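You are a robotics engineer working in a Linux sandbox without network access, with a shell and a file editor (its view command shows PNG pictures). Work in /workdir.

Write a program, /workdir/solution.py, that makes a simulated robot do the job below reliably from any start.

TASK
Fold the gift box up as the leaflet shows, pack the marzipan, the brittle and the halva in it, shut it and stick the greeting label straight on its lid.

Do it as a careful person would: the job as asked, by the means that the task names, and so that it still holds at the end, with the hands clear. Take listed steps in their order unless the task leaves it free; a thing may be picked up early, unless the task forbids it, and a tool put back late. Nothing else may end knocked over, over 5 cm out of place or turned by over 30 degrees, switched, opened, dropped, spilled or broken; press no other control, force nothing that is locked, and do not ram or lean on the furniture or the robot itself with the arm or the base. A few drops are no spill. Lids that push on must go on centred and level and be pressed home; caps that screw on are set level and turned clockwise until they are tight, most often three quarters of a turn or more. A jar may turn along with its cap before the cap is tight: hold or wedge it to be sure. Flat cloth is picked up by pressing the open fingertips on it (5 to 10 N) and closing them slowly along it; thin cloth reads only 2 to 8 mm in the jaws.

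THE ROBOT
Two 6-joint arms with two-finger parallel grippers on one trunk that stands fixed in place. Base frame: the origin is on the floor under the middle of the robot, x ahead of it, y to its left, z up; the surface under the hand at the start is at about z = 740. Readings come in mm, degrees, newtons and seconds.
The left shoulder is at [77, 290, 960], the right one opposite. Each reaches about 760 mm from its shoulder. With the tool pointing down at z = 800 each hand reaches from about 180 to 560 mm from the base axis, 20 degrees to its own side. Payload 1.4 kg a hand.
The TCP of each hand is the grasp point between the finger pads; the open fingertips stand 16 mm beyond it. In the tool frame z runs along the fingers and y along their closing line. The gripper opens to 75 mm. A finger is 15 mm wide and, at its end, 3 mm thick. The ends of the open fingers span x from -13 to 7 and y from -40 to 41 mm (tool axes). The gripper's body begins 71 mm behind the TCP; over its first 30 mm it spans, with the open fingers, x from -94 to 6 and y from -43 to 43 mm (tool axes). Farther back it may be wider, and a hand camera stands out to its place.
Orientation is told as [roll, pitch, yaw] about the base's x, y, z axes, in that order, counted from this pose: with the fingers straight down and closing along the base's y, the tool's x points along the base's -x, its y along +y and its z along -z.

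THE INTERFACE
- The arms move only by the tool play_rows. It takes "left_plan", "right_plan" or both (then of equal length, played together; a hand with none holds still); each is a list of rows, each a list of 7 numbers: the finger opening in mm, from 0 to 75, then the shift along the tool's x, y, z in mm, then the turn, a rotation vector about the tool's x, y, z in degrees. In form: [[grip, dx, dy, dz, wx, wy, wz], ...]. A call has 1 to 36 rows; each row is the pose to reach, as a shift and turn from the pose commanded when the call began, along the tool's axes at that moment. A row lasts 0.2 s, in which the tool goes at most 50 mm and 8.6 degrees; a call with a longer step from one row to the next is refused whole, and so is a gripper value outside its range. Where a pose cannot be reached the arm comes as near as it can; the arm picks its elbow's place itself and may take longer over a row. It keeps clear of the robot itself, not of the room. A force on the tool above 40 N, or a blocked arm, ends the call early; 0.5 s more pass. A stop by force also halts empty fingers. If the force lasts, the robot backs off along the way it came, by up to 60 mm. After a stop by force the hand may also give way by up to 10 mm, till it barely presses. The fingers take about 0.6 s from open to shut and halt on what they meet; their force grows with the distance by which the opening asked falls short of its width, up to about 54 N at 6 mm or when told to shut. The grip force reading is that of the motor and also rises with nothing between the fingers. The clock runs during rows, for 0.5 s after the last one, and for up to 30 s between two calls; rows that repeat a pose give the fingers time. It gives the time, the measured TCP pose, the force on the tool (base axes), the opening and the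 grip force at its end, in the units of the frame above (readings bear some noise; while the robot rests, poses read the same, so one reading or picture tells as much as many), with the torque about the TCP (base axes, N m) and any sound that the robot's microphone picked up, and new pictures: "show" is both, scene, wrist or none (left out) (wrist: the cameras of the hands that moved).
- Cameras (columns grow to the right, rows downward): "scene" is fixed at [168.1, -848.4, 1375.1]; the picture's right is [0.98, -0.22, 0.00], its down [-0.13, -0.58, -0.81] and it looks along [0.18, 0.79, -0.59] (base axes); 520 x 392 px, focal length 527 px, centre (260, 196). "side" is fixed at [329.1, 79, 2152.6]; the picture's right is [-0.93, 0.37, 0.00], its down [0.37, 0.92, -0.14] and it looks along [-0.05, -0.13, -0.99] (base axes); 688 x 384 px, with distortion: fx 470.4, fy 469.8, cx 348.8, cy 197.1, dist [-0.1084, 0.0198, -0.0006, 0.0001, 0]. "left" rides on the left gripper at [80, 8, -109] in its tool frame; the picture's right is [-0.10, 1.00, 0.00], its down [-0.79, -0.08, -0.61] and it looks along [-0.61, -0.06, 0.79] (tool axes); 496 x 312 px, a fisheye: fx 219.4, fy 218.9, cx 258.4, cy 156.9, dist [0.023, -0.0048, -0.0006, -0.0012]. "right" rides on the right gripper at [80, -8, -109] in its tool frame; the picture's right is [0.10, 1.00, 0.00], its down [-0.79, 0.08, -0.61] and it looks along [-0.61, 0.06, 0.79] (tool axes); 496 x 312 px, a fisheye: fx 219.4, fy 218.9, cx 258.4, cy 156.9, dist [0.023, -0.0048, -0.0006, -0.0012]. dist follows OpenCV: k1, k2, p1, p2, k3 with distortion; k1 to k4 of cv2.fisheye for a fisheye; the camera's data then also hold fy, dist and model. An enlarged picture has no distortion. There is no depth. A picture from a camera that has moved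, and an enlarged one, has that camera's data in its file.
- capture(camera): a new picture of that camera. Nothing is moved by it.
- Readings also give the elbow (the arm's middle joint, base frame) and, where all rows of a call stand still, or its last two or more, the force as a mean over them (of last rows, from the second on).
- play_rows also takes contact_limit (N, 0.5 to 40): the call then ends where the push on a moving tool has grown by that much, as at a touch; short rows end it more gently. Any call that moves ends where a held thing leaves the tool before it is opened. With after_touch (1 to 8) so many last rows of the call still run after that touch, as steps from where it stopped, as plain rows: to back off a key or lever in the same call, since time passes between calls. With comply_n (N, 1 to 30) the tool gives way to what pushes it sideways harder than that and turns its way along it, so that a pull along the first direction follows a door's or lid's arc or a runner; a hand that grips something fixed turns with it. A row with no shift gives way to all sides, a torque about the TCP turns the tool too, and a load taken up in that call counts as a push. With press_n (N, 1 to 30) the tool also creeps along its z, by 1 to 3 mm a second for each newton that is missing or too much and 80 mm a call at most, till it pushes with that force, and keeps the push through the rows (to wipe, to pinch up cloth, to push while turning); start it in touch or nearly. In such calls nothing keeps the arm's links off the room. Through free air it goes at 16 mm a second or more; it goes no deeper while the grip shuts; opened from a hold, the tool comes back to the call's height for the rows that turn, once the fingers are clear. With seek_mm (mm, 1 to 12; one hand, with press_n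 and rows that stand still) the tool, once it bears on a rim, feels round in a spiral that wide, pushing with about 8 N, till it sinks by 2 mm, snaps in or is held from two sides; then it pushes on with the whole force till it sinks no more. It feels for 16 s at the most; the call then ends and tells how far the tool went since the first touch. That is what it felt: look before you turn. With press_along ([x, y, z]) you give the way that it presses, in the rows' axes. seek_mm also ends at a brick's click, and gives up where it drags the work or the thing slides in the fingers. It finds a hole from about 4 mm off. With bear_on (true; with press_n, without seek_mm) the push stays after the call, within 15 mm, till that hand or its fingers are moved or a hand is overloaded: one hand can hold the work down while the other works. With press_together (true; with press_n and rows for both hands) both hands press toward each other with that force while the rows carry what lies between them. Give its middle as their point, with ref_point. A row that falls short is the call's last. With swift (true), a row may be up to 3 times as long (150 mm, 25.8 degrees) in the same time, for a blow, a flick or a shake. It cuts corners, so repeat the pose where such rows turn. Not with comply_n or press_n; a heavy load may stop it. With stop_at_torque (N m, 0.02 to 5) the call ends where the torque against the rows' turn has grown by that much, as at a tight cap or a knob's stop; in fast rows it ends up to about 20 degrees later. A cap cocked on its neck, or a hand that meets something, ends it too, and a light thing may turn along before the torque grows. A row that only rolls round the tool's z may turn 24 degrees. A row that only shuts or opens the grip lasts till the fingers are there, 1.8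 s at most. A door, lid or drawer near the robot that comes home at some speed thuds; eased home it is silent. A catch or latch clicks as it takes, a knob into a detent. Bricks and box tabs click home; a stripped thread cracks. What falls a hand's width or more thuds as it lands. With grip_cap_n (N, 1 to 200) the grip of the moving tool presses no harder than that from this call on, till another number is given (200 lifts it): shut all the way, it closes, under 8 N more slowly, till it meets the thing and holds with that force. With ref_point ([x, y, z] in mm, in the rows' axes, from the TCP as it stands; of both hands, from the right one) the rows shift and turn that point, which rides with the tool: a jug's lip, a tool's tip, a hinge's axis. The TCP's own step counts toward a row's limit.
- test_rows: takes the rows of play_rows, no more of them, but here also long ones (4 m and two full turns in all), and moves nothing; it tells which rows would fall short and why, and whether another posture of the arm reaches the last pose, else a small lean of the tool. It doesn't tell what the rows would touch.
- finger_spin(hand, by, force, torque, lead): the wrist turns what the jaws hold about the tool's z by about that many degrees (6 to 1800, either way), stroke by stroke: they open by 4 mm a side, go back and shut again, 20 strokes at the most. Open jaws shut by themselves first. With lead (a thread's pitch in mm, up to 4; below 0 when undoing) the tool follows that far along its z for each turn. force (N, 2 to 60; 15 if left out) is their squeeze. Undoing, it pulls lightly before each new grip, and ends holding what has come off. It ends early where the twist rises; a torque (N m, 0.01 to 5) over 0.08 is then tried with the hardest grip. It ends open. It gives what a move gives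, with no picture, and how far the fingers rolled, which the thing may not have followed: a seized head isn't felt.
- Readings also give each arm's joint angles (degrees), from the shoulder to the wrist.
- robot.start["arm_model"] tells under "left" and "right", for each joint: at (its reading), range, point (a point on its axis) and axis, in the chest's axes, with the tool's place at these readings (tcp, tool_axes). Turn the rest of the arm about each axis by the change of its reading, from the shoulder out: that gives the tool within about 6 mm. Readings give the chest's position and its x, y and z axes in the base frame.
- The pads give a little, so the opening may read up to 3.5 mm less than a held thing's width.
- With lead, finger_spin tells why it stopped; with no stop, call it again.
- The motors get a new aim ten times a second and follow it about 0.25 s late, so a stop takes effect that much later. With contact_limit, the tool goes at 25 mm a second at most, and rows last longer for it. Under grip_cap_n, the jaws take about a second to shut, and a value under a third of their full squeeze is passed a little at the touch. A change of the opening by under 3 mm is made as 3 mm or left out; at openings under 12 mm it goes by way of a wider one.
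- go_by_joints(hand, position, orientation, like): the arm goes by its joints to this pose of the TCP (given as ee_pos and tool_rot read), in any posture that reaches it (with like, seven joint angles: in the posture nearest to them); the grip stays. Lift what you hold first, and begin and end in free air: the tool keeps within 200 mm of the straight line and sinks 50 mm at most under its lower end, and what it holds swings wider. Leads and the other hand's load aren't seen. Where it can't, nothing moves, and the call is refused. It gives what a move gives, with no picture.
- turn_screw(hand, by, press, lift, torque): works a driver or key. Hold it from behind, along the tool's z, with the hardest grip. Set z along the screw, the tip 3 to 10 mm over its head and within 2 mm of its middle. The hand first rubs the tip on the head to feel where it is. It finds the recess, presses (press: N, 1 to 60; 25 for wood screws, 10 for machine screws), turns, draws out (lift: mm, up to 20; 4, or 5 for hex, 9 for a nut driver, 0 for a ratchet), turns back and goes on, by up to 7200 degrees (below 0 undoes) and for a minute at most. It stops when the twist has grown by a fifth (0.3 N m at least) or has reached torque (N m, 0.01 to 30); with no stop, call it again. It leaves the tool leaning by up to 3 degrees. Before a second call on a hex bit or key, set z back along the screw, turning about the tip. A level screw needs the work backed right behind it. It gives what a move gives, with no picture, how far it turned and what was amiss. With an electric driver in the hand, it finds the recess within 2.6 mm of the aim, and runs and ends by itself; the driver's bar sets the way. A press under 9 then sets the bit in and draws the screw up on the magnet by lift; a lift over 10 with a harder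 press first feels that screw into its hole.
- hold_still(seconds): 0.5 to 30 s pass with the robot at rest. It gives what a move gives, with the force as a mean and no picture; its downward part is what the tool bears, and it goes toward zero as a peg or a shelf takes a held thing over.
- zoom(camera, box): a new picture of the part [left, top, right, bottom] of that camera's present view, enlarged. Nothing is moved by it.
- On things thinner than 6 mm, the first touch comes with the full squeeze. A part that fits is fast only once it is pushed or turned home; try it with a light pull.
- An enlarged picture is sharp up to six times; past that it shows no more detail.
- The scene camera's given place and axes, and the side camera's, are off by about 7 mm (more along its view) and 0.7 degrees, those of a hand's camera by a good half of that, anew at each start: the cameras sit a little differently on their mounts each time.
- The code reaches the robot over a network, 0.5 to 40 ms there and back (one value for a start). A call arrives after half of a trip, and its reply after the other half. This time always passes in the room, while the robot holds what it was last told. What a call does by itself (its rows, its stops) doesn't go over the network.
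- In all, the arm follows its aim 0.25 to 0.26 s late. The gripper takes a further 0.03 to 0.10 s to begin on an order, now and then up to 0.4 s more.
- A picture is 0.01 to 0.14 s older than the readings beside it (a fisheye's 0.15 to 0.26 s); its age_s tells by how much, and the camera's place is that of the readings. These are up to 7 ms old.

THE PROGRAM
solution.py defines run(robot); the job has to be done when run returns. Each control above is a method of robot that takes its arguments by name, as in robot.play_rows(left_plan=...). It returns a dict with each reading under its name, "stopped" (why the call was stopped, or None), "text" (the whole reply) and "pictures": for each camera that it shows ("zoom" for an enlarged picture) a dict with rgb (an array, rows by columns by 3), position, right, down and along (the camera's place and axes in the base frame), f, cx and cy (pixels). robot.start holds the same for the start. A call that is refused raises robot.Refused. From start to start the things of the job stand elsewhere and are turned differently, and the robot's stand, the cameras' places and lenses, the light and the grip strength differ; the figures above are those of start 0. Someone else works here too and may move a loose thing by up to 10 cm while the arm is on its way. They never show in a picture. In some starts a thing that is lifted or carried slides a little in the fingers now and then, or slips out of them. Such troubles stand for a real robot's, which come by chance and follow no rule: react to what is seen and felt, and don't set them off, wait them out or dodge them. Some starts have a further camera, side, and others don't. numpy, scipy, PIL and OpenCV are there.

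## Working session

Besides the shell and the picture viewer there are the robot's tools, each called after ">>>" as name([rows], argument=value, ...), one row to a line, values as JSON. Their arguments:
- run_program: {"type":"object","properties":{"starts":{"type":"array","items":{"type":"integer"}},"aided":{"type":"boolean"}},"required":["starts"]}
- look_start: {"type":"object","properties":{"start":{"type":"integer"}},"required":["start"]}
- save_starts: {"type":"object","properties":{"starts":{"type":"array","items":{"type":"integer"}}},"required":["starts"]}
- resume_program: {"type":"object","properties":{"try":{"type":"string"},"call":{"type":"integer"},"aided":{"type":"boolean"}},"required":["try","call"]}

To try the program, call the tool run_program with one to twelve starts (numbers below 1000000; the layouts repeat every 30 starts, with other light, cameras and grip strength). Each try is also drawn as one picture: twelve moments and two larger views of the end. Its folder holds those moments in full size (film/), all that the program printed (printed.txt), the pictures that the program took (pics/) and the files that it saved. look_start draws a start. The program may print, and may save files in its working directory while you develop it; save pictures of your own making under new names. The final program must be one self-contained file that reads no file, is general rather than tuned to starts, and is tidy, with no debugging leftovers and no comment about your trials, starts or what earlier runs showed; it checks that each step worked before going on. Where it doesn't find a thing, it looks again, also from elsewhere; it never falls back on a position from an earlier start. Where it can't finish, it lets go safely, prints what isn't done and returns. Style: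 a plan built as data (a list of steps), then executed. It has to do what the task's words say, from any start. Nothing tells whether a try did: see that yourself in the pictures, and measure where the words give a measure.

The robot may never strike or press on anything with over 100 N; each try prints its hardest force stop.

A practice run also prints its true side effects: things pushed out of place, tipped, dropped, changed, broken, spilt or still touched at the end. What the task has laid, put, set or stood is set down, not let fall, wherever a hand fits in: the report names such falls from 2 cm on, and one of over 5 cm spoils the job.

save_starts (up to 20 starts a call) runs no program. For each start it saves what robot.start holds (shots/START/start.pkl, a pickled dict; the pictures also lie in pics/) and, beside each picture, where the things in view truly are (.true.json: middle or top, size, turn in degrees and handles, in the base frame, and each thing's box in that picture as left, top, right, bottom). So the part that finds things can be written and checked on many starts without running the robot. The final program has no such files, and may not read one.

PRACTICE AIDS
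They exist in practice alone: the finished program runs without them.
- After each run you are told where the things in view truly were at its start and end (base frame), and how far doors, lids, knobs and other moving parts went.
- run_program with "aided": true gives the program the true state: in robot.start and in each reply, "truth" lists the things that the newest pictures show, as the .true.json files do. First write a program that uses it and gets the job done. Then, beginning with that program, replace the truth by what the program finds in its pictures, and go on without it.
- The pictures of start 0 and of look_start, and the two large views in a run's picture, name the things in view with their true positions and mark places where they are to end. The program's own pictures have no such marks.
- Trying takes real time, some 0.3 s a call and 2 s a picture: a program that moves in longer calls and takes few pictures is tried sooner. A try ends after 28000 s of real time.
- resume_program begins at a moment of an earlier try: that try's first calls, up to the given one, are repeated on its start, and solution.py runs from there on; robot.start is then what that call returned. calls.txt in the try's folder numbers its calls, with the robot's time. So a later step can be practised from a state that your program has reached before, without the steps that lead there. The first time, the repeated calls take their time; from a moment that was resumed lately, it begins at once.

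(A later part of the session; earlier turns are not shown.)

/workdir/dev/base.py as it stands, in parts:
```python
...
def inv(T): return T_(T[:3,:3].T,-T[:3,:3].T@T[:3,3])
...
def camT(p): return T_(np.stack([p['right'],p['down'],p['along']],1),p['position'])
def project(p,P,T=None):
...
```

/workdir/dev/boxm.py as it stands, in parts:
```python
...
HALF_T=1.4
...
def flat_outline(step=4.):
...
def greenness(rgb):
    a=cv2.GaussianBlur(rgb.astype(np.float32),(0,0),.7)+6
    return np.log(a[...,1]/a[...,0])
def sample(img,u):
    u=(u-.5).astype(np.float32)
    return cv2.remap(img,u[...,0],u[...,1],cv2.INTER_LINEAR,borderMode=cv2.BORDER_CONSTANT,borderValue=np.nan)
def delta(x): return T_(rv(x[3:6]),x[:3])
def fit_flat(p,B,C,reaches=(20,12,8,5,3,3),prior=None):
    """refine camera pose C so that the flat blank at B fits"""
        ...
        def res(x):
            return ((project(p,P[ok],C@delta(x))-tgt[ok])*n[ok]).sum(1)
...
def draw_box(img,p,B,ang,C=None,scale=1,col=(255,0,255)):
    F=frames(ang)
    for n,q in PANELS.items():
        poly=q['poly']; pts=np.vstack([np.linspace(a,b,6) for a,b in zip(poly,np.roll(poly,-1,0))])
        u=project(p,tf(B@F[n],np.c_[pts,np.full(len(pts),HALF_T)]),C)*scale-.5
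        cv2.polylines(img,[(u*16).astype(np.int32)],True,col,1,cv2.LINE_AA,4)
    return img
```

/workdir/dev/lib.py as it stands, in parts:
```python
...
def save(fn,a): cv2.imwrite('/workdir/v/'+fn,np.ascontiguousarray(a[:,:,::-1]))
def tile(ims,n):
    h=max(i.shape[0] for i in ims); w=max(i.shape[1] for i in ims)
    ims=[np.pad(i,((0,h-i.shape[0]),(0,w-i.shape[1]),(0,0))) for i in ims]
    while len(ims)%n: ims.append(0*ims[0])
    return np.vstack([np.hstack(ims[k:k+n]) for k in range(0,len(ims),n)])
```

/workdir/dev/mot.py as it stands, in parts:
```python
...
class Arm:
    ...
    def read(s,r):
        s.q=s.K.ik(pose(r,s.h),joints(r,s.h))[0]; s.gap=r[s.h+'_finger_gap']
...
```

```bash
cd /workdir && cat dev/mot.py dev/dbg.py dev/show.py dev/lib.py dev/calfit.py dev/e6.py
```

```text
H=('left','right')
DEAD=np.array([.42,1.2,.95,.72,.68,.65])
LASH=np.array([.2,.04,0,.26,.26,.33])
STIFF=np.radians([75,70,70,10,10,10.])
FLEX=np.array([0,.05,0,.7,.5,.3])
TIP=np.array([1.,0,16])
def grav(K,q):
    T,p,a=K.chain(q)
    tau=np.zeros(6)
    for c,m,l in (((p[1]+p[2])/2,1.5,2),((p[2]+p[3])/2,1.,3),(p[4],.8,5),(tf(T,[-40,0,-110]),1.,6)):
        tau[:l]+=np.sum(a[:l]*np.cross((c-p[:l])/1000,[0,0,-9.8*m]),1)
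    return tau
class Arm:
    def __init__(s,h,r,model):
        s.h=h; s.K=Kin(model); s.off=np.zeros(6); s.mount=np.zeros(6); s.dead=DEAD.copy()
        s.q=joints(r,h); s.read(r); s.qc=s.q.copy(); s.cmd=s.K.fk(s.q); s.grip=min(75,r[h+'_finger_gap']); s.goal=s.pose(); s.load=np.zeros(6)
    def read(s,r):
        s.q=s.K.ik(pose(r,s.h),joints(r,s.h))[0]; s.gap=r[s.h+'_finger_gap']
    def lag(s): return np.clip((s.qc-s.load-s.q)/(.7*s.dead),-1,1) if hasattr(s,'load') else np.zeros(6)
    def bend(s,q,lag): return s.off+FLEX*grav(s.K,q)-LASH*lag
    def pose(s): return s.K.fk(s.q+s.bend(s.q,s.lag()))
    def force(s):
        J=s.K.jac(s.q)[1]; J[:3]*=180/np.pi/1000
        return np.linalg.solve(J.T,(s.qc-s.q)*STIFF)[:3]
    def rows(s,way):
        out=[]; q=s.q.copy(); lag=s.lag(); last=s.cmd; g0=s.grip
        for T,g,F in way:
            qt,err=s.K.ik(T,q+s.off)
            if err>1: print('unreachable',s.h,T[:3,3],R2rpy(T[:3,:3]),qt,err)
            qn=qt-s.bend(qt,0)
            lag=np.clip(lag+(qn+LASH*lag-q)/.15,-1,1)
            q=qn+LASH*lag
            _,p,a=s.K.chain(q)
            load=np.sum(a*np.cross((tf(T,TIP)-p)/1000,F),1)/STIFF
            qc=np.clip(q+lag*s.dead+load,s.K.rng[:,0]+.3,s.K.rng[:,1]-.3)
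            out.append((s.K.fk(qc),g,qc,load))
        return out
def step_size(A,B): return max(np.linalg.norm(A[:3,3]-B[:3,3])/49,np.linalg.norm(logR(A[:3,:3].T@B[:3,:3]))/8.4)
class Bot:
    def __init__(s,robot):
        s.robot=robot; s.r=robot.start
        s.arm={h:Arm(h,s.r,s.r['arm_model'][h]) for h in H}
    def take(s,r):
        s.r=r
        for a in s.arm.values(): a.read(r)
        return r
    def jump(s,h,T):
        a=s.arm[h]; q,_=a.K.ik(T,[25,30,90,60,90,25]); q=q-a.bend(q,0); C=a.K.fk(q)
        s.take(s.robot.go_by_joints(hand=h,position=[float(v) for v in C[:3,3]],orientation=[float(v) for v in R2rpy(C[:3,:3])]))
        a.cmd=C; a.qc=q; a.goal=T; a.load=np.zeros(6)
    def play(s,ways,**kw):
        n=max(len(v) for v in ways.values())
        rows={h:s.arm[h].rows(v+[v[-1]]*(n-len(v))) for h,v in ways.items()}
        fine={h:[] for h in rows}; last={h:s.arm[h].cmd for h in rows}
        for i in range(n):
            m=int(np.ceil(max(1e-3,*(step_size(last[h],rows[h][i][0]) for h in rows))))
            for h in rows:
                fine[h]+=[(interp(last[h],rows[h][i][0],(k+1)/m),)+rows[h][i][1:] for k in range(m)]; last[h]=rows[h][i][0]
        n=len(fine[h])
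        for k in range(0,n,36):
            plans={}
            for h,v in fine.items():
                I=inv(s.arm[h].cmd)
                plans[h+'_plan']=[[float(np.clip(g,0,75))]+[float(x) for x in np.r_[(I@T)[:3,3],logR((I@T)[:3,:3])]] for T,g,_,_ in v[k:k+36]]
            s.take(s.robot.play_rows(**plans,**{**kw,**({} if k+36>=n else {'show':'none'})}))
            for h,v in fine.items():
                a=s.arm[h]; a.cmd,a.grip,a.qc,a.load=v[k:k+36][-1]; a.goal=ways[h][-1][0]
            if s.r['stopped']:
                print('STOP',s.r['stopped'])
                for h in rows:
                    a=s.arm[h]; a.qc=a.q.copy(); a.cmd=a.K.fk(a.q); a.load=np.zeros(6); a.goal=a.pose()
                break
        return s.r
    def move(s,mm=20,deg=5,hold=0,kw={},**tg):
        """each target: pose or (pose, grip[, force])"""
        legs={}
        for h,Ts in tg.items():
            if not isinstance(Ts,list): Ts=[Ts]
            a=s.arm[h]; A=a.goal; g0=a.grip; F0=getattr(a,'F',np.zeros(3)); v=[]
            for T in Ts:
                T=T if isinstance(T,tuple) else (T,)
                B=T[0]; g1=T[1] if len(T)>1 and T[1] is not None else g0; F1=np.array(T[2],float) if len(T)>2 else np.zeros(3)
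                n=int(max(1,np.ceil(np.linalg.norm(A[:3,3]-B[:3,3])/mm),np.ceil(np.linalg.norm(logR(A[:3,:3].T@B[:3,:3]))/deg),np.ceil(np.linalg.norm(F1-F0)/3)))
                v+=[(interp(A,B,t),g0+(g1-g0)*t,F0+(F1-F0)*t) for t in np.arange(1,n+1)/n]
                A,g0,F0=B,g1,F1
            legs[h]=v+[v[-1]]*hold; a.F=F0
        return s.play(legs,**kw)
    def err(s,h):
        a=s.arm[h]; return tf(a.pose(),TIP)-tf(a.goal,TIP)
    def settle(s,*hs,tol=1.2,tries=3):
        for _ in range(tries):
            todo=[h for h in hs if np.linalg.norm(s.err(h))>tol]
            if not todo: break
            for h in todo:
                a=s.arm[h]; qt,_=a.K.ik(a.goal,a.q); e=qt-(a.q+a.bend(a.q,a.lag())); lead=a.qc-a.q
                J=a.K.jac(a.q)[1]
                big=np.abs(e)*np.linalg.norm(J[:3],axis=0)>.35*tol
                qc=np.where(~big,a.qc,np.where(lead*e>0,a.qc+e+np.sign(e)*np.maximum(0,.8*a.dead-np.abs(lead)),a.q+e+np.sign(e)*.85*a.dead))
                a.next=qc
            plans={}
            for h in todo:
                a=s.arm[h]; T=a.K.fk(a.next); D=inv(a.cmd)@T
                plans[h+'_plan']=[[float(a.grip)]+[float(x)*t for x in np.r_[D[:3,3],logR(D[:3,:3])]] for t in (.5,1)]
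                a.cmd=T; a.qc=a.next
            s.take(s.robot.play_rows(**plans))
def at(p,R,pt=TIP): return T_(R,np.asarray(p,float)-R@np.asarray(pt,float))
SHORT={'front wall':'front','back wall':'back','lid':'lid','tuck flap':'tuck'}
for s_,n_ in (('left','L'),('right','R')):
    SHORT.update({s_+' outer wall':'outer'+n_,s_+' wall top':'top'+n_,s_+' inner wall':'inner'+n_,s_+' front ear':'earF'+n_,s_+' back ear':'earB'+n_,s_+' lid wing':'wing'+n_})
class Dbg:
    def __init__(s,b):
        s.b=b; s.ang={}; s.things={}; s.log=[]; s.eat(b.r)
    def eat(s,r):
        new={}
        for t in r.get('truth',[]):
            s.things[t['name']]=t
            if 'now' in t and t['name'][9:] in SHORT: new[SHORT[t['name'][9:]]]=t['now']
        s.ang.update(new); return new
    def B(s):
        t=s.things['gift box']; return T_(Rz(t['yaw']+90),np.r_[t['centre'][:2],741.5])
    def snap(s,name,cams=('scene',),size=230,at=(30,0,40)):
        new={}; pics=[]
        for c in cams:
            if c in H: r=s.b.robot.capture(camera=c); pics.append(r['pictures'][c])
            else:
                p=s.b.robot.start['pictures'].get(c) or s.b.robot.capture(camera=c)['pictures'][c]
                m=tf(s.B(),at); u=project(p,m); w=size*p['f']/np.linalg.norm(m-p['position'])
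                hh,ww=p['rgb'].shape[:2]
                r=s.b.robot.zoom(camera=c,box=[int(v) for v in (max(0,u[0]-w),max(0,u[1]-w*.7),min(ww,u[0]+w),min(hh,u[1]+w*.7))]); pics.append(r['pictures']['zoom'])
            new.update(s.eat(r))
        t=s.things['gift box']; I=inv(s.B())
        print(f"#{len(s.log)} {name} box",t['centre'],t['yaw']+90,'tilt',t['tilt'],' '.join(f'{k}={v:.0f}' for k,v in sorted(new.items()) if abs(v)>.6),
              '|',*[f"{h[0]} {tf(I@a.pose(),TIP)} e{s.b.err(h)} g{a.gap:.0f}" for h,a in s.b.arm.items()])
        s.log.append((name,pics,dict(s.ang),s.B(),{h:(a.pose(),a.gap,a.q) for h,a in s.b.arm.items()}))
        pickle.dump(s.log,open('log.pkl','wb'))
def keep(b):
    pickle.dump(b.arm,open('arms.pkl','wb')) if False else pickle.dump({h:a.__dict__|{'K':a.K.__dict__} for h,a in b.arm.items()},open('arms.pkl','wb'))
def restore(robot,run):
    b=Bot.__new__(Bot); b.robot=robot; b.r=robot.start; b.arm={}
    for h,d in pickle.load(open(f'/workdir/runs/{run}/arms.pkl','rb')).items():
        a=Arm.__new__(Arm); a.__dict__.update(d); K=Kin.__new__(Kin); K.__dict__.update(d['K']); a.K=K; b.arm[h]=a
    return b
exec(open('/workdir/dev/lib.py').read())
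import os
def lastrun(): return sorted(glob.glob('/workdir/runs/*'),key=os.path.getmtime)[-1]
if __name__=='__main__':
    run=lastrun() if sys.argv[1]=='-' else glob.glob(f'/workdir/runs/{sys.argv[1]}*')[0]
    log=pickle.load(open(run+'/log.pkl','rb'))
    sel=eval(sys.argv[2]) if len(sys.argv)>2 else range(len(log))
    cams=eval(sys.argv[3]) if len(sys.argv)>3 else None
    ims=[]
    for i in sel:
        if i>=len(log): continue
        for k,p in enumerate(log[i][1]):
            if cams and k not in cams: continue
            a=(255*(p['rgb']/255.)**.7).astype(np.uint8); w=int(os.environ.get('W',400))
            a=cv2.resize(a,(w,int(a.shape[0]*w/a.shape[1])),interpolation=cv2.INTER_AREA)
            cv2.putText(a,f'{i} {log[i][0]}',(3,14),0,.5,(255,255,0),1,cv2.LINE_AA); ims.append(a)
    save('a.png',tile(ims,min(len(ims),int(os.environ.get('N',4)))))
import sys,glob
for f in ('base','boxm','kin'): exec(open(f'/workdir/dev/{f}.py').read())
exec(open('/workdir/dev/ortho.py').read().split('from base import *')[1])
def shot(i):
    d=pickle.load(open(f'/workdir/shots/{i}/start.pkl','rb')); T={}
    for f in glob.glob(f'/workdir/shots/{i}/pics/*.true.json'):
        for t in json.load(open(f))['things']: T[t['name']]=t
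    return d,T
def boxT(T):
    b=T['gift box']; return T_(Rz(b['yaw']+90),np.array(b['centre'])+[0,0,.4])
def save(fn,a): cv2.imwrite('/workdir/v/'+fn,np.ascontiguousarray(a[:,:,::-1]))
def tile(ims,n):
    h=max(i.shape[0] for i in ims); w=max(i.shape[1] for i in ims)
    ims=[np.pad(i,((0,h-i.shape[0]),(0,w-i.shape[1]),(0,0))) for i in ims]
    while len(ims)%n: ims.append(0*ims[0])
    return np.vstack([np.hstack(ims[k:k+n]) for k in range(0,len(ims),n)])
exec(open('/workdir/dev/lib.py').read())
from scipy.optimize import least_squares
np.set_printoptions(precision=2)
def grav(K,q):
    T,p,a=K.chain(q)
    coms=[(p[1]+p[2])/2,(p[2]+p[3])/2,p[4],T[:3,3]+T[:3,:3]@[-40,0,-110]]; ms=[1.5,1.0,.8,1.0]; lk=[1,2,4,5]
    tau=np.zeros(6)
    for c,m,l in zip(coms,ms,lk):
        for j in range(l+1): tau[j]+=a[j]@np.cross((c-p[j])/1000,[0,0,-9.8*m])
    return tau
for run in sys.argv[1:]:
  B,am,out=pickle.load(open(f'runs/{run}/cal.pkl','rb'))
  K={h:Kin(am[h]) for h in am}
  D={h:[] for h in K}
  for h,T,r,p in out:
    M=pose(r,h); q=joints(r,h); qc,_=K[h].ik(T,q); qm,_=K[h].ik(M,q)
    C,n,e=fit_flat(p,B,camT(p),(20,12,8,5,3,2,2,2))
    D[h].append((qm,qc,M,C,inv(M)@camT(p),grav(K[h],qm),q))
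  for h in K:
    print(h,'fk err',np.std([d[0]-d[6] for d in D[h]],0))
    for name,use in (('off+cam',[0,1]),('+flex',[0,1,2]),('+lash',[0,1,3]),('+flex+lash',[0,1,2,3]),('+gain',[0,1,2,3,4])):
        def res(x,raw=False):
            x=x.reshape(-1,6); m=np.zeros((6,6)); m[use]=x[:len(use)]; bx=x[-1]
            o=[]
            for qm,qc,M,C,X,g,_ in D[h]:
                q=qm+m[0]+m[2]*g*.3+m[3]*np.clip((qc-qm)/[.3,.8,.8,.6,.6,.6],-1,1)+m[4]*(qm-[35,30,90,60,85,0])/60
                Cp=delta(bx*[1,1,.3,.05,.05,.2])@K[h].fk(q)@X@delta(m[1]*[1,1,1,.1,.1,.1])
                Tp=Cp@inv(X); Tt=C@inv(X)
                o.append(np.r_[Tp[:3,3]-Tt[:3,3],logR(Tp[:3,:3]@Tt[:3,:3].T)*(1 if raw else 3)])
            if raw: return np.array(o),m,bx
            return np.r_[np.ravel(o),x.ravel()*.25]
        s=least_squares(res,np.zeros(6*(len(use)+1)),loss='soft_l1')
        o,m,bx=res(s.x,True); print(name,o.std(0),'\n    ',*m[use],bx)
def run(robot):
    b=Bot(robot); d=Dbg(b); B=d.B(); rng=np.random.default_rng(int(B[0,3]))
    cx=np.clip(B[0,3]+50,330,450); cy=B[1,3]*.7
    out=[]
    def rec(r,kind):
        for h,a in b.arm.items():
            if h in r['pictures']: out.append((h,kind,a.q.copy(),a.qc.copy(),a.load.copy(),a.gap,pose(r,h),r['pictures'][h]))
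    b.move(mm=40,deg=7,**{h:(T_(R0,[cx-20,cy+s*150,960]),75) for h,s in zip(H,(1,-1))})
    for i in range(14):
        tg={}
        for h,s in zip(H,(1,-1)):
            a=b.arm[h]
            while True:
                T=T_(rpy2R([-s*rng.uniform(-5,45),rng.uniform(-25,20),-s*rng.uniform(-35,75)]),[cx+rng.uniform(-50,60),cy+s*rng.uniform(110,200),rng.uniform(865,950)])
                q,e=a.K.ik(T,a.q)
                if e<.5 and np.all(q>a.K.rng[:,0]+6) and np.all(q<a.K.rng[:,1]-6) and q[2]>25: break
            tg[h]=(T,[75,75,40,0][i%4])
        rec(b.move(mm=35,deg=7,hold=3,kw=dict(show='wrist'),**tg),'view')
    for h,o,s in (('left','right',1),('right','left',-1)):
        b.move(mm=35,deg=7,**{o:T_(R0,[cx-40,cy-s*250,930]),h:(at(tf(B,[30,s*40,60]),R0),0)})
        b.move(mm=10,**{h:at(tf(B,[30,s*40,15]),R0)})
        for F in (2,8):
            rec(b.move(mm=5,hold=3,kw=dict(show='wrist'),**{h:(at(tf(B,[30,s*40,-8]),R0),0,[0,0,-F])}),'touch')
        b.move(mm=15,**{h:at(tf(B,[30,s*40,120]),R0)})
    pickle.dump((B,robot.start['arm_model'],out),open('cal.pkl','wb'))
```

```bash
cd /workdir && cat dev/ortho.py dev/e5.py dev/e4.py; ls runs/009_start28 runs/009_start28/pics | head -30; cat runs/009_start28/printed.txt | head
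```

```text
import sys; sys.path.insert(0,'/workdir/dev')
from base import *
def ortho(p,B,x0,x1,y0,y1,s,z=0,T=None):
    # picture: x up, y left
    xs=np.arange(x1,x0,-1/s); ys=np.arange(y1,y0,-1/s)
    X,Y=np.meshgrid(xs,ys,indexing='ij')
    P=np.stack([X,Y,0*X+z],-1)@B[:3,:3].T+B[:3,3]
    u=project(p,P,T).astype(np.float32)
    return cv2.remap(p['rgb'],u[...,0]-.5,u[...,1]-.5,cv2.INTER_CUBIC)
CAL28={'left':([-0.1,-0.89,-0.89,-2.09,-0.68,1.26],[-3.25,-1.17,-5.94,-.25,-.06,0]),'right':([0,.32,.5,.45,.79,1.56],[-1.1,1.5,-4.16,-.11,.06,.1])}
def run(robot):
    b=Bot(robot); d=Dbg(b); B=d.B()
    for h,a in b.arm.items(): a.off=np.array(CAL28[h][0]); a.goal=a.pose()
    b.arm['left'].off[1:3]=[.2,-.5]
    def P(p,rpy,pt=TIP): return B@at(p,rpy2R(rpy),pt)
    b.move(right=(P([0,-20,60],[0,0,0]),0),left=(P([0,260,60],[-45,0,0]),30))
    print(b.err('left'),b.err('right')); b.settle('left','right'); print(b.err('left'),b.err('right'))
    b.move(right=[P([0,-20,1.5],[0,0,0]),(P([0,-20,1.5],[0,0,0]),0,[0,0,-8])],mm=10)
    d.snap('hold',('scene','right'))
    lo=[1,16.5,16]
    b.move(left=[P([0,245,-0.5],[-45,0,0],lo),(P([0,245,-0.5],[-45,0,0],lo),30,[0,0,-2])],mm=10)
    d.snap('down',('scene','left'),at=(0,180,20))
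    for y in (232,225,218,210):
        b.move(left=[(P([0,y,-0.5],[-45,0,0],lo),30,[0,0,-2])],mm=4)
        d.snap('in',('scene','left'),at=(0,180,20))
    for y,z in ((205,10),(200,30),(170,50),(130,60),(100,55),(80,50),(130,60),(200,100)):
        b.move(left=[(P([0,y,z],[-45,0,0],lo),30)],mm=6)
        d.snap('up',('scene','left'),at=(0,150,40))
    keep(b)
def run(robot):
    np.set_printoptions(precision=2)
    b=Bot(robot); h='right'; K=Kin(robot.start['arm_model'][h])
    b.jump('left',T_(R0,[200,480,1000]))
    T=T_(R0,[400,-100,830]); b.jump(h,T)
    q0,_=K.ik(T,joints(b.r,h)); print(q0)
    def st(d,n=1,hold=0):
        r=b.play({h:[(K.fk(q0+d),0)]*(1+hold)})
        q,_=K.ik(b.pose(h),q0); print(d[0],q-q0,q-q0-d,r[h+'_wrist_force'],r['t'])
    one=np.ones(6)
    for a in (0,0,.5,1,1.5,2,2.25,2.5,2.5,2,1.5,1,.5,0,-.25,-.5,-1,-2,-2,0,0,2,2): st(a*one*[1,1,-1,1,1,1])
    r=robot.hold_still(seconds=5); b.r=r; q,_=K.ik(b.pose(h),q0); print('held',q-q0)
    # dither
    for amp in (1.5,2.5):
        st(one*[1,1,-1,1,1,1]*3)
        rows=[(K.fk(q0+one*[.5,1,-1,.8,.8,.8]*amp*(1-i/8)*(-1)**(i+1)),0) for i in range(9)]
        b.play({h:rows}); q,_=K.ik(b.pose(h),q0); print('dither',amp,q-q0)
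    # press the card
    for z in (780,770,765,760,755,750,745,740,735,730,725,735,745,755,765):
        T=T_(R0,[400,-100,z]); r=b.move(right=T,hold=2,mm=10)
        qc,_=K.ik(T,q0); q,_=K.ik(b.pose(h),q0); J=K.jac(q)[1]
        tau=J[:3].T@np.array(r['right_mean force'])*180/np.pi/1000+J[3:].T@np.array(r['right_wrist_torque'])
        print(z,r['right_ee_pos'],r['right_tool_rot'],r['right_mean force'],q-qc,tau,tau/np.radians(q-qc))
    b.move(right=T_(R0,[400,-100,830]))
runs/009_start28:
cal.pkl
calls.txt
film
film.png
pics
printed.txt
solution.py

runs/009_start28/pics:
000_left.json
000_left.png
000_right.json
000_right.png
000_scene.json
000_scene.png
000_side.json
000_side.png
002_left.json
002_left.png
002_right.json
002_right.png
004_left.json
004_left.png
004_right.json
004_right.png
005_left.json
005_left.png
005_right.json
005_right.png
```

View /workdir/start0/pics/000_scene.png

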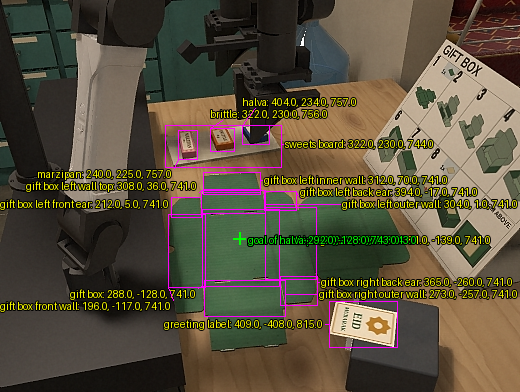

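View /workdir/start0/pics/000_side.png

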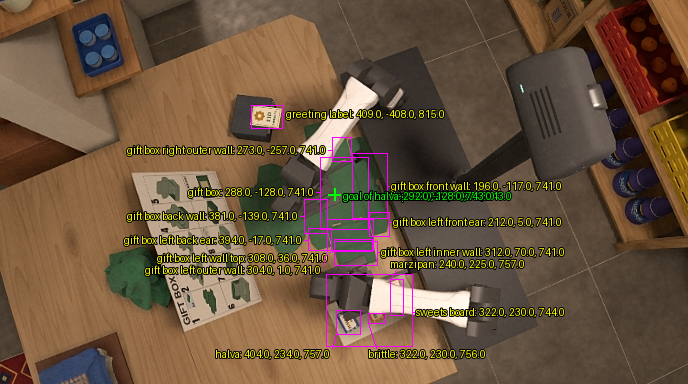

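```bash
cd /workdir && cat > dev/cal2.py <<'EOF'
exec(open('/workdir/dev/lib.py').read()); exec(open('/workdir/dev/mot.py').read())
np.set_printoptions(precision=2)
ALL={}
for run in sorted(glob.glob('runs/009_*')):
    B,am,out=pickle.load(open(run+'/cal.pkl','rb'))
    D={h:[] for h in H}
    for h,kind,q,qc,load,gap,M,p in out:
        if kind=='view':
            C,n,e=fit_flat(p,B,camT(p),(24,16,12,8,5,3,2,2,2))
        else:
            C,n,e=fit_flat(p,B,camT(p),(24,16,12,8,5,3,2,2,2))
        D[h].append(dict(kind=kind,q=q,qc=qc,load=load,gap=gap,M=M,C=C,X=inv(M)@camT(p),n=n,e=e))
    ALL[run]=(B,am,D)
    for h in H: print(run,h,[(d['n'],round(float(d['e']),2)) for d in D[h]])
pickle.dump(ALL,open('v/cal2.pkl','wb'))
EOF
time python3 dev/cal2.py | sed 's/np.int64//g'
```

```text
runs/009_start1 left [((253), 0.3), ((248), 0.08), ((268), 0.37), ((233), 0.09), ((263), 0.08), ((268), 0.09), ((245), 0.11), ((218), 0.39), ((220), 0.08), ((242), 0.33), ((251), 0.08), ((257), 0.08), ((242), 0.13), ((259), 0.06), ((209), 0.35), ((210), 0.11)]
runs/009_start1 right [((183), 0.37), ((207), 0.08), ((254), 0.12), ((253), 0.05), ((261), 0.05), ((264), 0.06), ((217), 0.07), ((278), 0.36), ((277), 0.13), ((277), 0.07), ((257), 0.2), ((238), 0.06), ((228), 0.07), ((232), 0.05), ((189), 0.1), ((188), 0.12)]
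runs/009_start16 left [((303), 0.08), ((294), 0.09), ((231), 0.13), ((240), 0.07), ((329), 0.09), ((242), 0.07), ((206), 0.13), ((276), 0.3), ((228), 0.1), ((272), 0.07), ((231), 0.1), ((310), 0.11), ((229), 0.08), ((258), 0.09), ((186), 0.06), ((184), 0.07)]
runs/009_start16 right [((286), 0.34), ((269), 0.08), ((252), 0.12), ((229), 0.06), ((285), 0.08), ((253), 0.33), ((235), 0.06), ((242), 0.06), ((319), 0.09), ((270), 0.09), ((259), 0.08), ((216), 0.06), ((231), 0.09), ((192), 0.06), ((191), 0.3), ((188), 0.38)]
runs/009_start19 left [((245), 0.09), ((207), 0.18), ((234), 0.1), ((250), 0.1), ((279), 0.08), ((244), 0.35), ((252), 0.11), ((258), 0.07), ((201), 0.32), ((233), 0.08), ((205), 0.08), ((183), 0.2), ((266), 0.12), ((264), 0.08), ((217), 0.33), ((217), 0.1)]
runs/009_start19 right [((178), 0.06), ((257), 0.07), ((253), 0.08), ((282), 0.12), ((208), 0.07), ((267), 0.08), ((218), 0.09), ((202), 0.08), ((313), 0.3), ((245), 0.06), ((200), 0.17), ((213), 0.07), ((227), 0.05), ((173), 0.07), ((192), 0.11), ((190), 0.11)]
runs/009_start21 left [((203), 0.1), ((238), 0.08), ((255), 0.14), ((242), 0.07), ((237), 0.09), ((223), 0.08), ((253), 0.4), ((261), 0.38), ((268), 0.08), ((278), 0.13), ((246), 0.11), ((238), 0.12), ((270), 0.42), ((241), 0.08), ((182), 0.11), ((184), 0.09)]
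runs/009_start21 right [((250), 0.13), ((257), 0.15), ((259), 0.08), ((241), 0.12), ((241), 0.06), ((223), 0.18), ((237), 0.06), ((217), 0.06), ((238), 0.06), ((276), 0.37), ((222), 0.11), ((230), 0.06), ((263), 0.09), ((276), 0.35), ((194), 0.14), ((191), 0.09)]
runs/009_start25 left [((296), 0.07), ((266), 0.1), ((249), 0.07), ((262), 0.35), ((285), 0.06), ((308), 0.07), ((305), 0.41), ((320), 0.06), ((224), 0.37), ((297), 0.1), ((275), 0.12), ((333), 0.09), ((240), 0.12), ((326), 0.07), ((207), 0.08), ((206), 0.18)]
runs/009_start25 right [((316), 0.13), ((289), 0.07), ((187), 0.38), ((249), 0.09), ((177), 0.06), ((275), 0.07), ((259), 0.07), ((231), 0.08), ((192), 0.21), ((218), 0.07), ((199), 0.06), ((249), 0.37), ((201), 0.09), ((280), 0.08), ((176), 0.41), ((178), 0.4)]
runs/009_start28 left [((213), 0.08), ((256), 0.11), ((240), 0.12), ((278), 0.08), ((229), 0.08), ((260), 0.39), ((252), 0.1), ((279), 0.08), ((271), 0.11), ((259), 0.13), ((259), 0.27), ((247), 0.11), ((277), 0.1), ((268), 0.08), ((215), 0.1), ((215), 0.09)]
runs/009_start28 right [((280), 0.14), ((250), 0.35), ((251), 0.07), ((203), 0.24), ((293), 0.39), ((279), 0.34), ((244), 0.08), ((250), 0.13), ((248), 0.12), ((267), 0.08), ((241), 0.33), ((244), 0.08), ((230), 0.12), ((214), 0.38), ((190), 0.25), ((189), 0.38)]
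real	0m30.337s
user	0m30.020s
sys	0m0.313s
```

```bash
cd /workdir && cat > /tmp/t.py <<'EOF'
exec(open('/workdir/dev/lib.py').read()); exec(open('/workdir/dev/mot.py').read())
B,am,out=pickle.load(open('runs/009_start28/cal.pkl','rb'))
R=[o for o in out if o[0]=='right']
ims=[]
for i in (1,2,14,15):
    p=R[i][-1]
    C,n,e=fit_flat(p,B,camT(p),(24,16,12,8,5,3,2,2,2))
    im=cv2.resize((255*(p['rgb']/255.)**.7).astype(np.uint8),None,fx=1.6,fy=1.6,interpolation=cv2.INTER_CUBIC)
    ims.append(draw_box(im,p,B,{},C,1.6) if i!=14 else im); print(n,e,p['age_s'])
save('a.png',tile(ims,2))
EOF
python3 /tmp/t.py
```

```text
250 0.34556737977983704 0.223
251 0.0717463770711956 0.219
190 0.2487699428029898 0.242
189 0.38052312283642437 0.236
```

View /workdir/v/a.png

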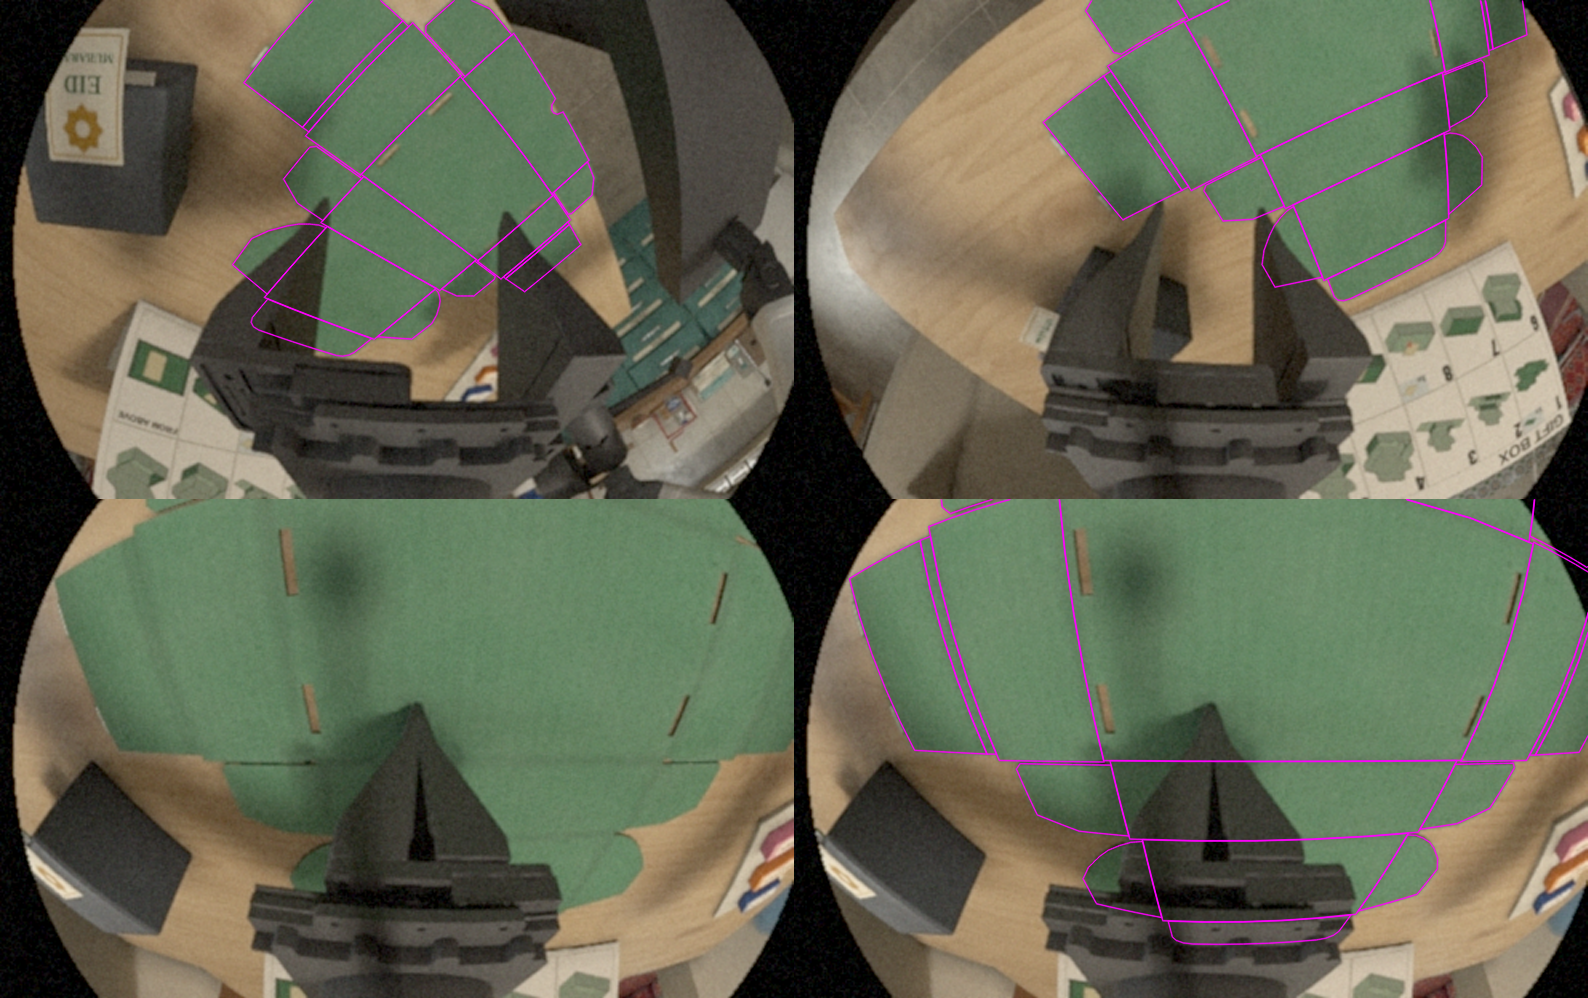

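```bash
cd /workdir && cat > dev/vis.py <<'EOF'
def tf(T,P): return np.asarray(P,float)@T[:3,:3].T+T[:3,3]
def robust_fit(res,x,scale,steps=4,prior=None,eps=1e-2):
    """Gauss-Newton with Cauchy weights; prior: 1/sigma for each unknown"""
    x=np.array(x,float); P=np.zeros(len(x)) if prior is None else np.asarray(prior,float)**2
    for _ in range(steps):
        r=res(x); J=np.stack([(res(x+eps*e)-r)/eps for e in np.eye(len(x))],1)
        d=np.zeros(len(x))
        for _ in range(5):
            w=1/(1+((r+J@d)/scale)**2)/scale**2
            A=J.T@(J*w[:,None])+np.diag(P+1e-9); d=-np.linalg.solve(A,J.T@(w*r)+P*x)
        x=x+d
    return x,res(x),A
OUT=flat_outline(3.)
def fit_flat(p,B,C,reaches=(20,12,8,5,3,3),g=None):
    P0,N=OUT; N=N@B[:3,:3].T
    g=greenness(p['rgb']) if g is None else g
    for reach in reaches:
        P=tf(B,P0); facing=((C[:3,3]-P)*N).sum(1)>0
        P=P+np.where(facing,-HALF_T,HALF_T)[:,None]*B[:3,2]*FACE+(1-FACE)*HALF_T*B[:3,2]
        u=project(p,P,C); t=project(p,P+np.cross([0,0,1],N),C)-u
        n=np.stack([t[:,1],-t[:,0]],1); n/=np.linalg.norm(n,axis=1)[:,None]
        n*=np.sign(((project(p,P+N,C)-u)*n).sum(1))[:,None]
        s=np.arange(-reach-2,reach+2.1,.5)
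        prof=sample(g,u[:,None]+s[None,:,None]*n[:,None])
        d=prof[:,:-8]-prof[:,8:]; d=np.where((prof[:,:-8]>.12)&(prof[:,8:]<.1),d,-1); d=np.nan_to_num(d,nan=-1)
        k=np.argmax(d,1); ok=d.max(1)>.3
        seg=np.take_along_axis(prof,k[:,None]+np.arange(9),1)[ok]
        off=s[k[ok]]+.5*np.sum((seg-seg[:,-1:])/(seg[:,:1]-seg[:,-1:]),1)-.25
        tgt=u[ok]+off[:,None]*n[ok]
        x,r,A=robust_fit(lambda x:((project(p,P[ok],C@delta(x[:6]))-tgt)*n[ok]).sum(1)+x[6],np.zeros(7),max(.4,reach/6),2,prior=[0]*6+[BP])
        C=C@delta(x[:6])
    return C,ok.sum(),np.median(np.abs(r)),x[6],A
FACE=1; BP=1
EOF
cat > /tmp/t.py <<'EOF'
exec(open('/workdir/dev/lib.py').read()); exec(open('/workdir/dev/mot.py').read()); exec(open('/workdir/dev/vis.py').read())
np.set_printoptions(precision=2)
B,am,out=pickle.load(open('runs/009_start28/cal.pkl','rb'))
R=[o for o in out if o[0]=='right']
for FACE in (0,1):
  t=time.time(); o=[]
  for r in R:
    p=r[-1]
    C,n,e,b,A=fit_flat(p,B,camT(p),(24,16,12,8,5,3,2,2,2)); o.append((n,e,b))
  print(np.array(o).T,time.time()-t)
EOF
python3 /tmp/t.py
```

```text
[[410.   396.   347.   282.   431.   391.   350.   353.   417.   374.   340.   340.   318.   300.   261.   260.  ]
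 [  0.12   0.2    0.09   0.1    0.15   0.15   0.08   0.1    0.26   0.07   0.16   0.07   0.16   0.2    0.22   0.22]
 [ -0.56  -0.55  -0.51  -0.56  -0.61  -0.63  -0.53  -0.55  -0.61  -0.53  -0.65  -0.55  -0.44  -0.64  -0.35  -0.42]] 0.5890583992004395
[[405.   398.   346.   282.   428.   390.   350.   353.   414.   375.   338.   340.   317.   298.   259.   258.  ]
 [  0.24   0.22   0.21   0.14   0.14   0.2    0.22   0.21   0.17   0.17   0.12   0.17   0.16   0.12   0.17   0.21]
 [ -0.92  -0.96  -0.75  -1.13  -0.96  -0.93  -0.75  -0.74  -1.01  -0.88  -0.99  -0.9   -0.93  -0.95  -0.91  -0.85]] 0.604501485824585
```

```bash
cd /workdir && cat > /tmp/t.py <<'EOF'
exec(open('/workdir/dev/lib.py').read()); exec(open('/workdir/dev/mot.py').read()); exec(open('/workdir/dev/vis.py').read())
np.set_printoptions(precision=2)
FACE=0
def greenness(rgb):
    a=cv2.GaussianBlur(rgb.astype(np.float32),(0,0),.6)
    return (a[...,1]-a[...,0])/K
for run in ('28','25','1'):
  B,am,out=pickle.load(open(f'runs/009_start{run}/cal.pkl','rb'))
  R=[o for o in out if o[0]=='right']
  p=R[2][-1]; K=25
  print(p['rgb'][30,300],p['rgb'][60,100])
  for FACE in (0,1):
    t=time.time(); o=[]
    for r in R:
        p=r[-1]
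        C,n,e,b,A=fit_flat(p,B,camT(p),(24,16,12,8,5,3,2,2,2)); o.append((n,e,b))
    print(np.array(o).T[1:],time.time()-t)
p=R[14][-1]
save('a.png',cv2.resize(p['rgb'][:200,:250],None,fx=5,fy=5,interpolation=cv2.INTER_NEAREST))
EOF
python3 /tmp/t.py
```

```text
[ 69 103  70] [158 122  80]
[[ 0.23  0.14  0.21  0.15  0.12  0.2   0.16  0.2   0.2   0.14  0.17  0.18  0.12  0.22  0.13  0.11]
 [-0.12 -0.11 -0.19 -0.1  -0.1  -0.19 -0.11 -0.21 -0.15 -0.11 -0.13 -0.12 -0.07 -0.17  0.01 -0.01]] 0.7919712066650391
[[ 0.13  0.11  0.12  0.16  0.09  0.11  0.21  0.16  0.12  0.09  0.08  0.08  0.09  0.09  0.1   0.1 ]
 [-0.47 -0.51 -0.43 -0.67 -0.47 -0.52 -0.36 -0.41 -0.53 -0.5  -0.5  -0.47 -0.51 -0.5  -0.5  -0.51]] 0.7468128204345703
[51 74 48] [140 103  68]
[[ 0.16  0.2   0.19  0.19  0.09  0.06  0.2   0.18  0.2   0.14  0.06  0.18  0.11  0.2   0.12  0.13]
 [-0.12 -0.17 -0.15 -0.2   0.08  0.   -0.16 -0.18 -0.15 -0.1   0.04 -0.2  -0.08  0.16 -0.08 -0.1 ]] 0.7534480094909668
[[ 0.18  0.07  0.06  0.15  0.07  0.19  0.21  0.08  0.18  0.06  0.2   0.09  0.08  0.06  0.2   0.21]
 [-0.35 -0.49 -0.46 -0.36 -0.44 -0.17 -0.67 -0.53 -0.64 -0.51 -0.28 -0.4  -0.43 -0.05 -0.76 -0.75]] 0.7510366439819336
[ 77 104  70] [77 56 35]
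[[ 0.2   0.07  0.1   0.09  0.16  0.07  0.05  0.08  0.09  0.1   0.12  0.06  0.07  0.2   0.1   0.17]
 [-0.11 -0.    0.05 -0.07 -0.17 -0.03 -0.02 -0.05  0.04 -0.09  0.1  -0.05 -0.02 -0.19  0.03  0.07]] 0.7309796810150146
[[ 0.12  0.19  0.21  0.06  0.09  0.14  0.09  0.2   0.18  0.17  0.21  0.18  0.11  0.07  0.07  0.09]
 [-0.46 -0.25 -0.36 -0.51 -0.54 -0.39 -0.56 -0.37 -0.39 -0.32 -0.23 -0.26 -0.38 -0.5  -0.52 -0.53]] 0.7745180130004883
```

View /workdir/v/a.png

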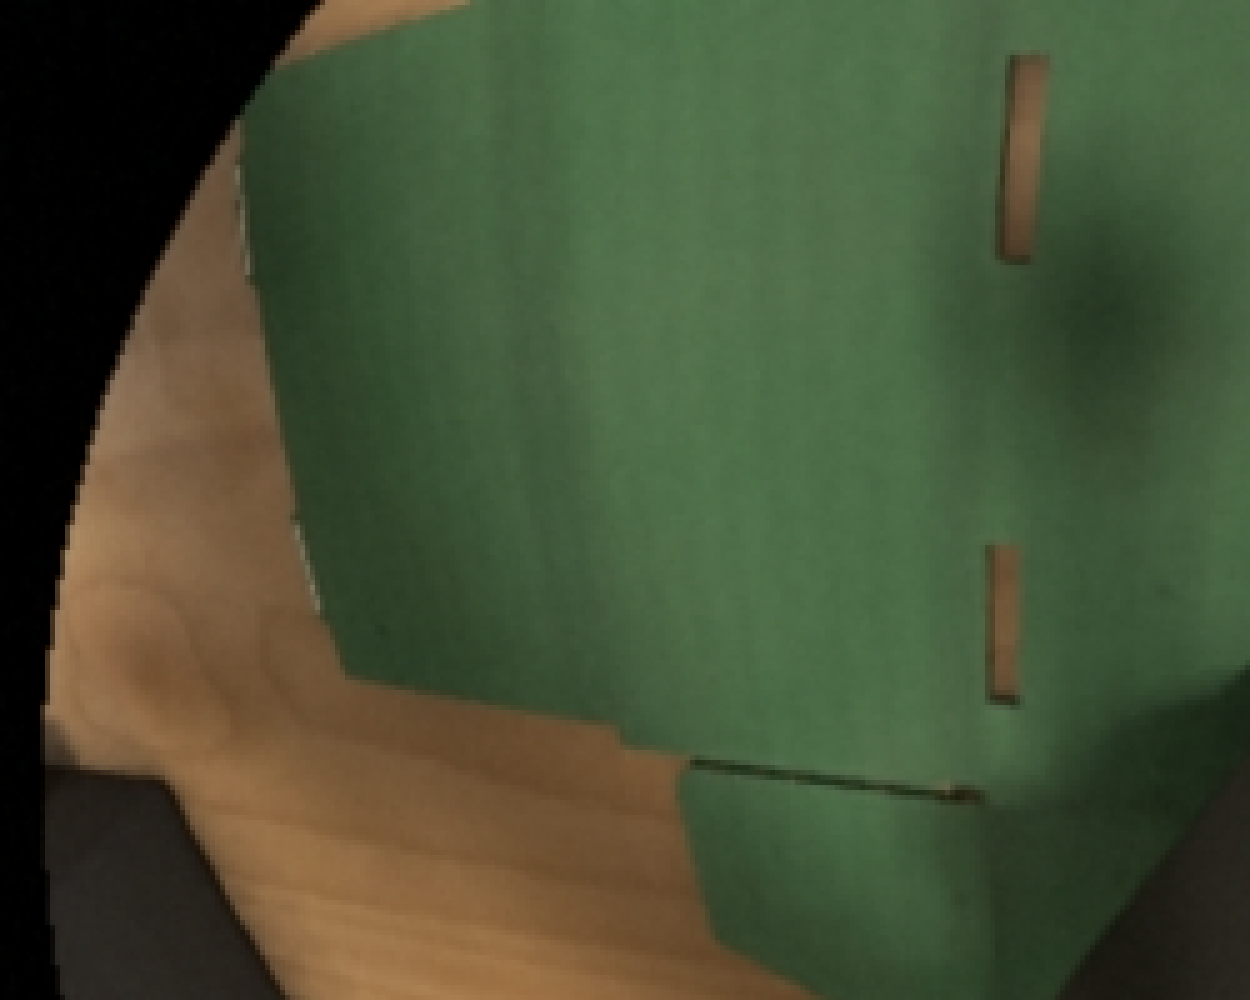

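```bash
cd /workdir && sed -i 's/return C,ok.sum(),np.median(np.abs(r)),x\[6\],A/global LAST; LAST=(ok,r,off,x)\n    return C,ok.sum(),np.median(np.abs(r)),x[6],A/' dev/vis.py && cat > /tmp/t.py <<'EOF'
exec(open('/workdir/dev/lib.py').read()); exec(open('/workdir/dev/mot.py').read()); exec(open('/workdir/dev/vis.py').read())
np.set_printoptions(precision=2)
FACE=0
def greenness(rgb):
    a=cv2.GaussianBlur(rgb.astype(np.float32),(0,0),.6)
    return (a[...,1]-a[...,0])/25
B,am,out=pickle.load(open(f'runs/009_start1/cal.pkl','rb'))
R=[o for o in out if o[0]=='right']
for i in (0,1):
    p=R[i][-1]; C=camT(p)
    C,n,e,b,A=fit_flat(p,B,C,(24,16,12,8,5,3))
    for k in range(5):
        C,n,e,b,A=fit_flat(p,B,C,(2,)); print(e,b,LAST[3])
    print(LAST[1][:120])
EOF
python3 /tmp/t.py
```

```text
0.1994602654416535 -0.08116198312990415 [-0.2  -0.02 -0.03  0.02  0.03  0.02 -0.08]
0.15470706580937343 -0.1166245640800073 [ 0.09  0.09  0.19  0.01 -0.   -0.01 -0.12]
0.20202255201534727 -0.1102667509059104 [-0.   -0.   -0.07  0.01 -0.    0.01 -0.11]
0.19627510569228057 -0.09294663087777111 [-0.09 -0.05 -0.   -0.01  0.02 -0.   -0.09]
0.1911012987797815 -0.11642692938919942 [ 0.02  0.07  0.06  0.01 -0.    0.   -0.12]
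[-0.14  0.34  0.24 -0.01 -0.03  0.26 -0.05 -0.08 -0.09 -0.07 -0.11 -0.11 -0.11 -0.1  -0.12 -0.12 -0.12 -0.13 -0.12 -0.08 -0.07 -0.11 -0.08 -0.04 -0.02 -0.06  0.21 -0.03 -0.08  0.    0.27  0.4   0.46
  0.41 -0.01 -0.07 -0.04 -0.03 -0.05  0.21 -0.06 -0.09 -0.06 -0.03  0.04  0.03 -0.03 -0.01 -0.02 -0.06  0.25 -0.02  0.01  0.05  0.32  0.26  0.06  0.03 -0.06 -0.13 -0.13 -0.16 -0.49 -0.16 -1.01 -0.9
 -0.67 -0.58 -0.26 -0.13  0.16 -0.07 -0.02  0.39  0.35  0.31  0.27  0.   -0.03 -0.05 -0.03 -0.01 -0.01 -0.04 -0.09 -0.34 -0.39 -0.18 -0.24 -0.4  -0.42 -0.19 -0.38 -0.07  0.01  0.24 -0.02  0.    0.27
  0.01  0.29  0.28  0.03  0.31  0.01  0.02  0.04  0.27  0.27  0.31  0.36  0.38  0.44  0.34  0.35  0.31  0.26 -0.03 -0.06 -0.07]
0.06381997502354941 -0.00045712609621594024 [ 0.06  0.02 -0.05  0.   -0.01 -0.01 -0.  ]
0.06787043108347311 0.002962882236230456 [ 0.02  0.01 -0.    0.   -0.    0.    0.  ]
0.06662239021657017 -0.00034696628550649777 [ 0.   -0.01  0.01  0.   -0.    0.   -0.  ]
0.06684535096927699 -0.005592243610918885 [ 0.02 -0.    0.    0.   -0.   -0.   -0.01]
0.0630443692953019 -0.0007966781777389098 [ 0.01 -0.   -0.01 -0.    0.   -0.   -0.  ]
[-0.11 -0.06 -0.89 -0.49  0.3   0.04  0.37 -0.4  -0.35  0.04  0.08  0.05  0.11  0.06  0.09 -0.    0.   -0.01  0.08  0.45  0.47  0.49  0.49  0.14  0.11  0.08  0.1   0.04  0.07  0.04  0.02 -0.03 -0.03
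 -0.01 -0.03 -0.07 -0.32 -0.07 -0.01 -0.04 -0.08 -0.06 -0.06 -0.09 -0.11 -0.06  0.02  0.02 -0.02 -0.05  0.01 -0.03 -0.06 -0.35 -0.07 -0.03 -0.04 -0.03 -0.03 -0.06 -0.11 -0.06 -0.03 -0.06 -0.05 -0.02
 -0.06 -0.09 -0.05 -0.03  0.01  0.33  0.04  0.07  0.05  0.01  0.03 -0.   -0.04 -0.03 -0.11 -0.43 -0.42 -0.4  -0.4  -0.37 -0.31 -0.04 -0.03 -0.33 -0.37 -0.42 -0.06 -0.1  -0.08 -0.01 -0.06 -0.04 -0.07
 -0.34 -0.08 -0.35 -0.05  0.05  0.05  0.02  0.03  0.06  0.08  0.05  0.05  0.05  0.09  0.13  0.11  0.09  0.09  0.11  0.4   0.43]
```

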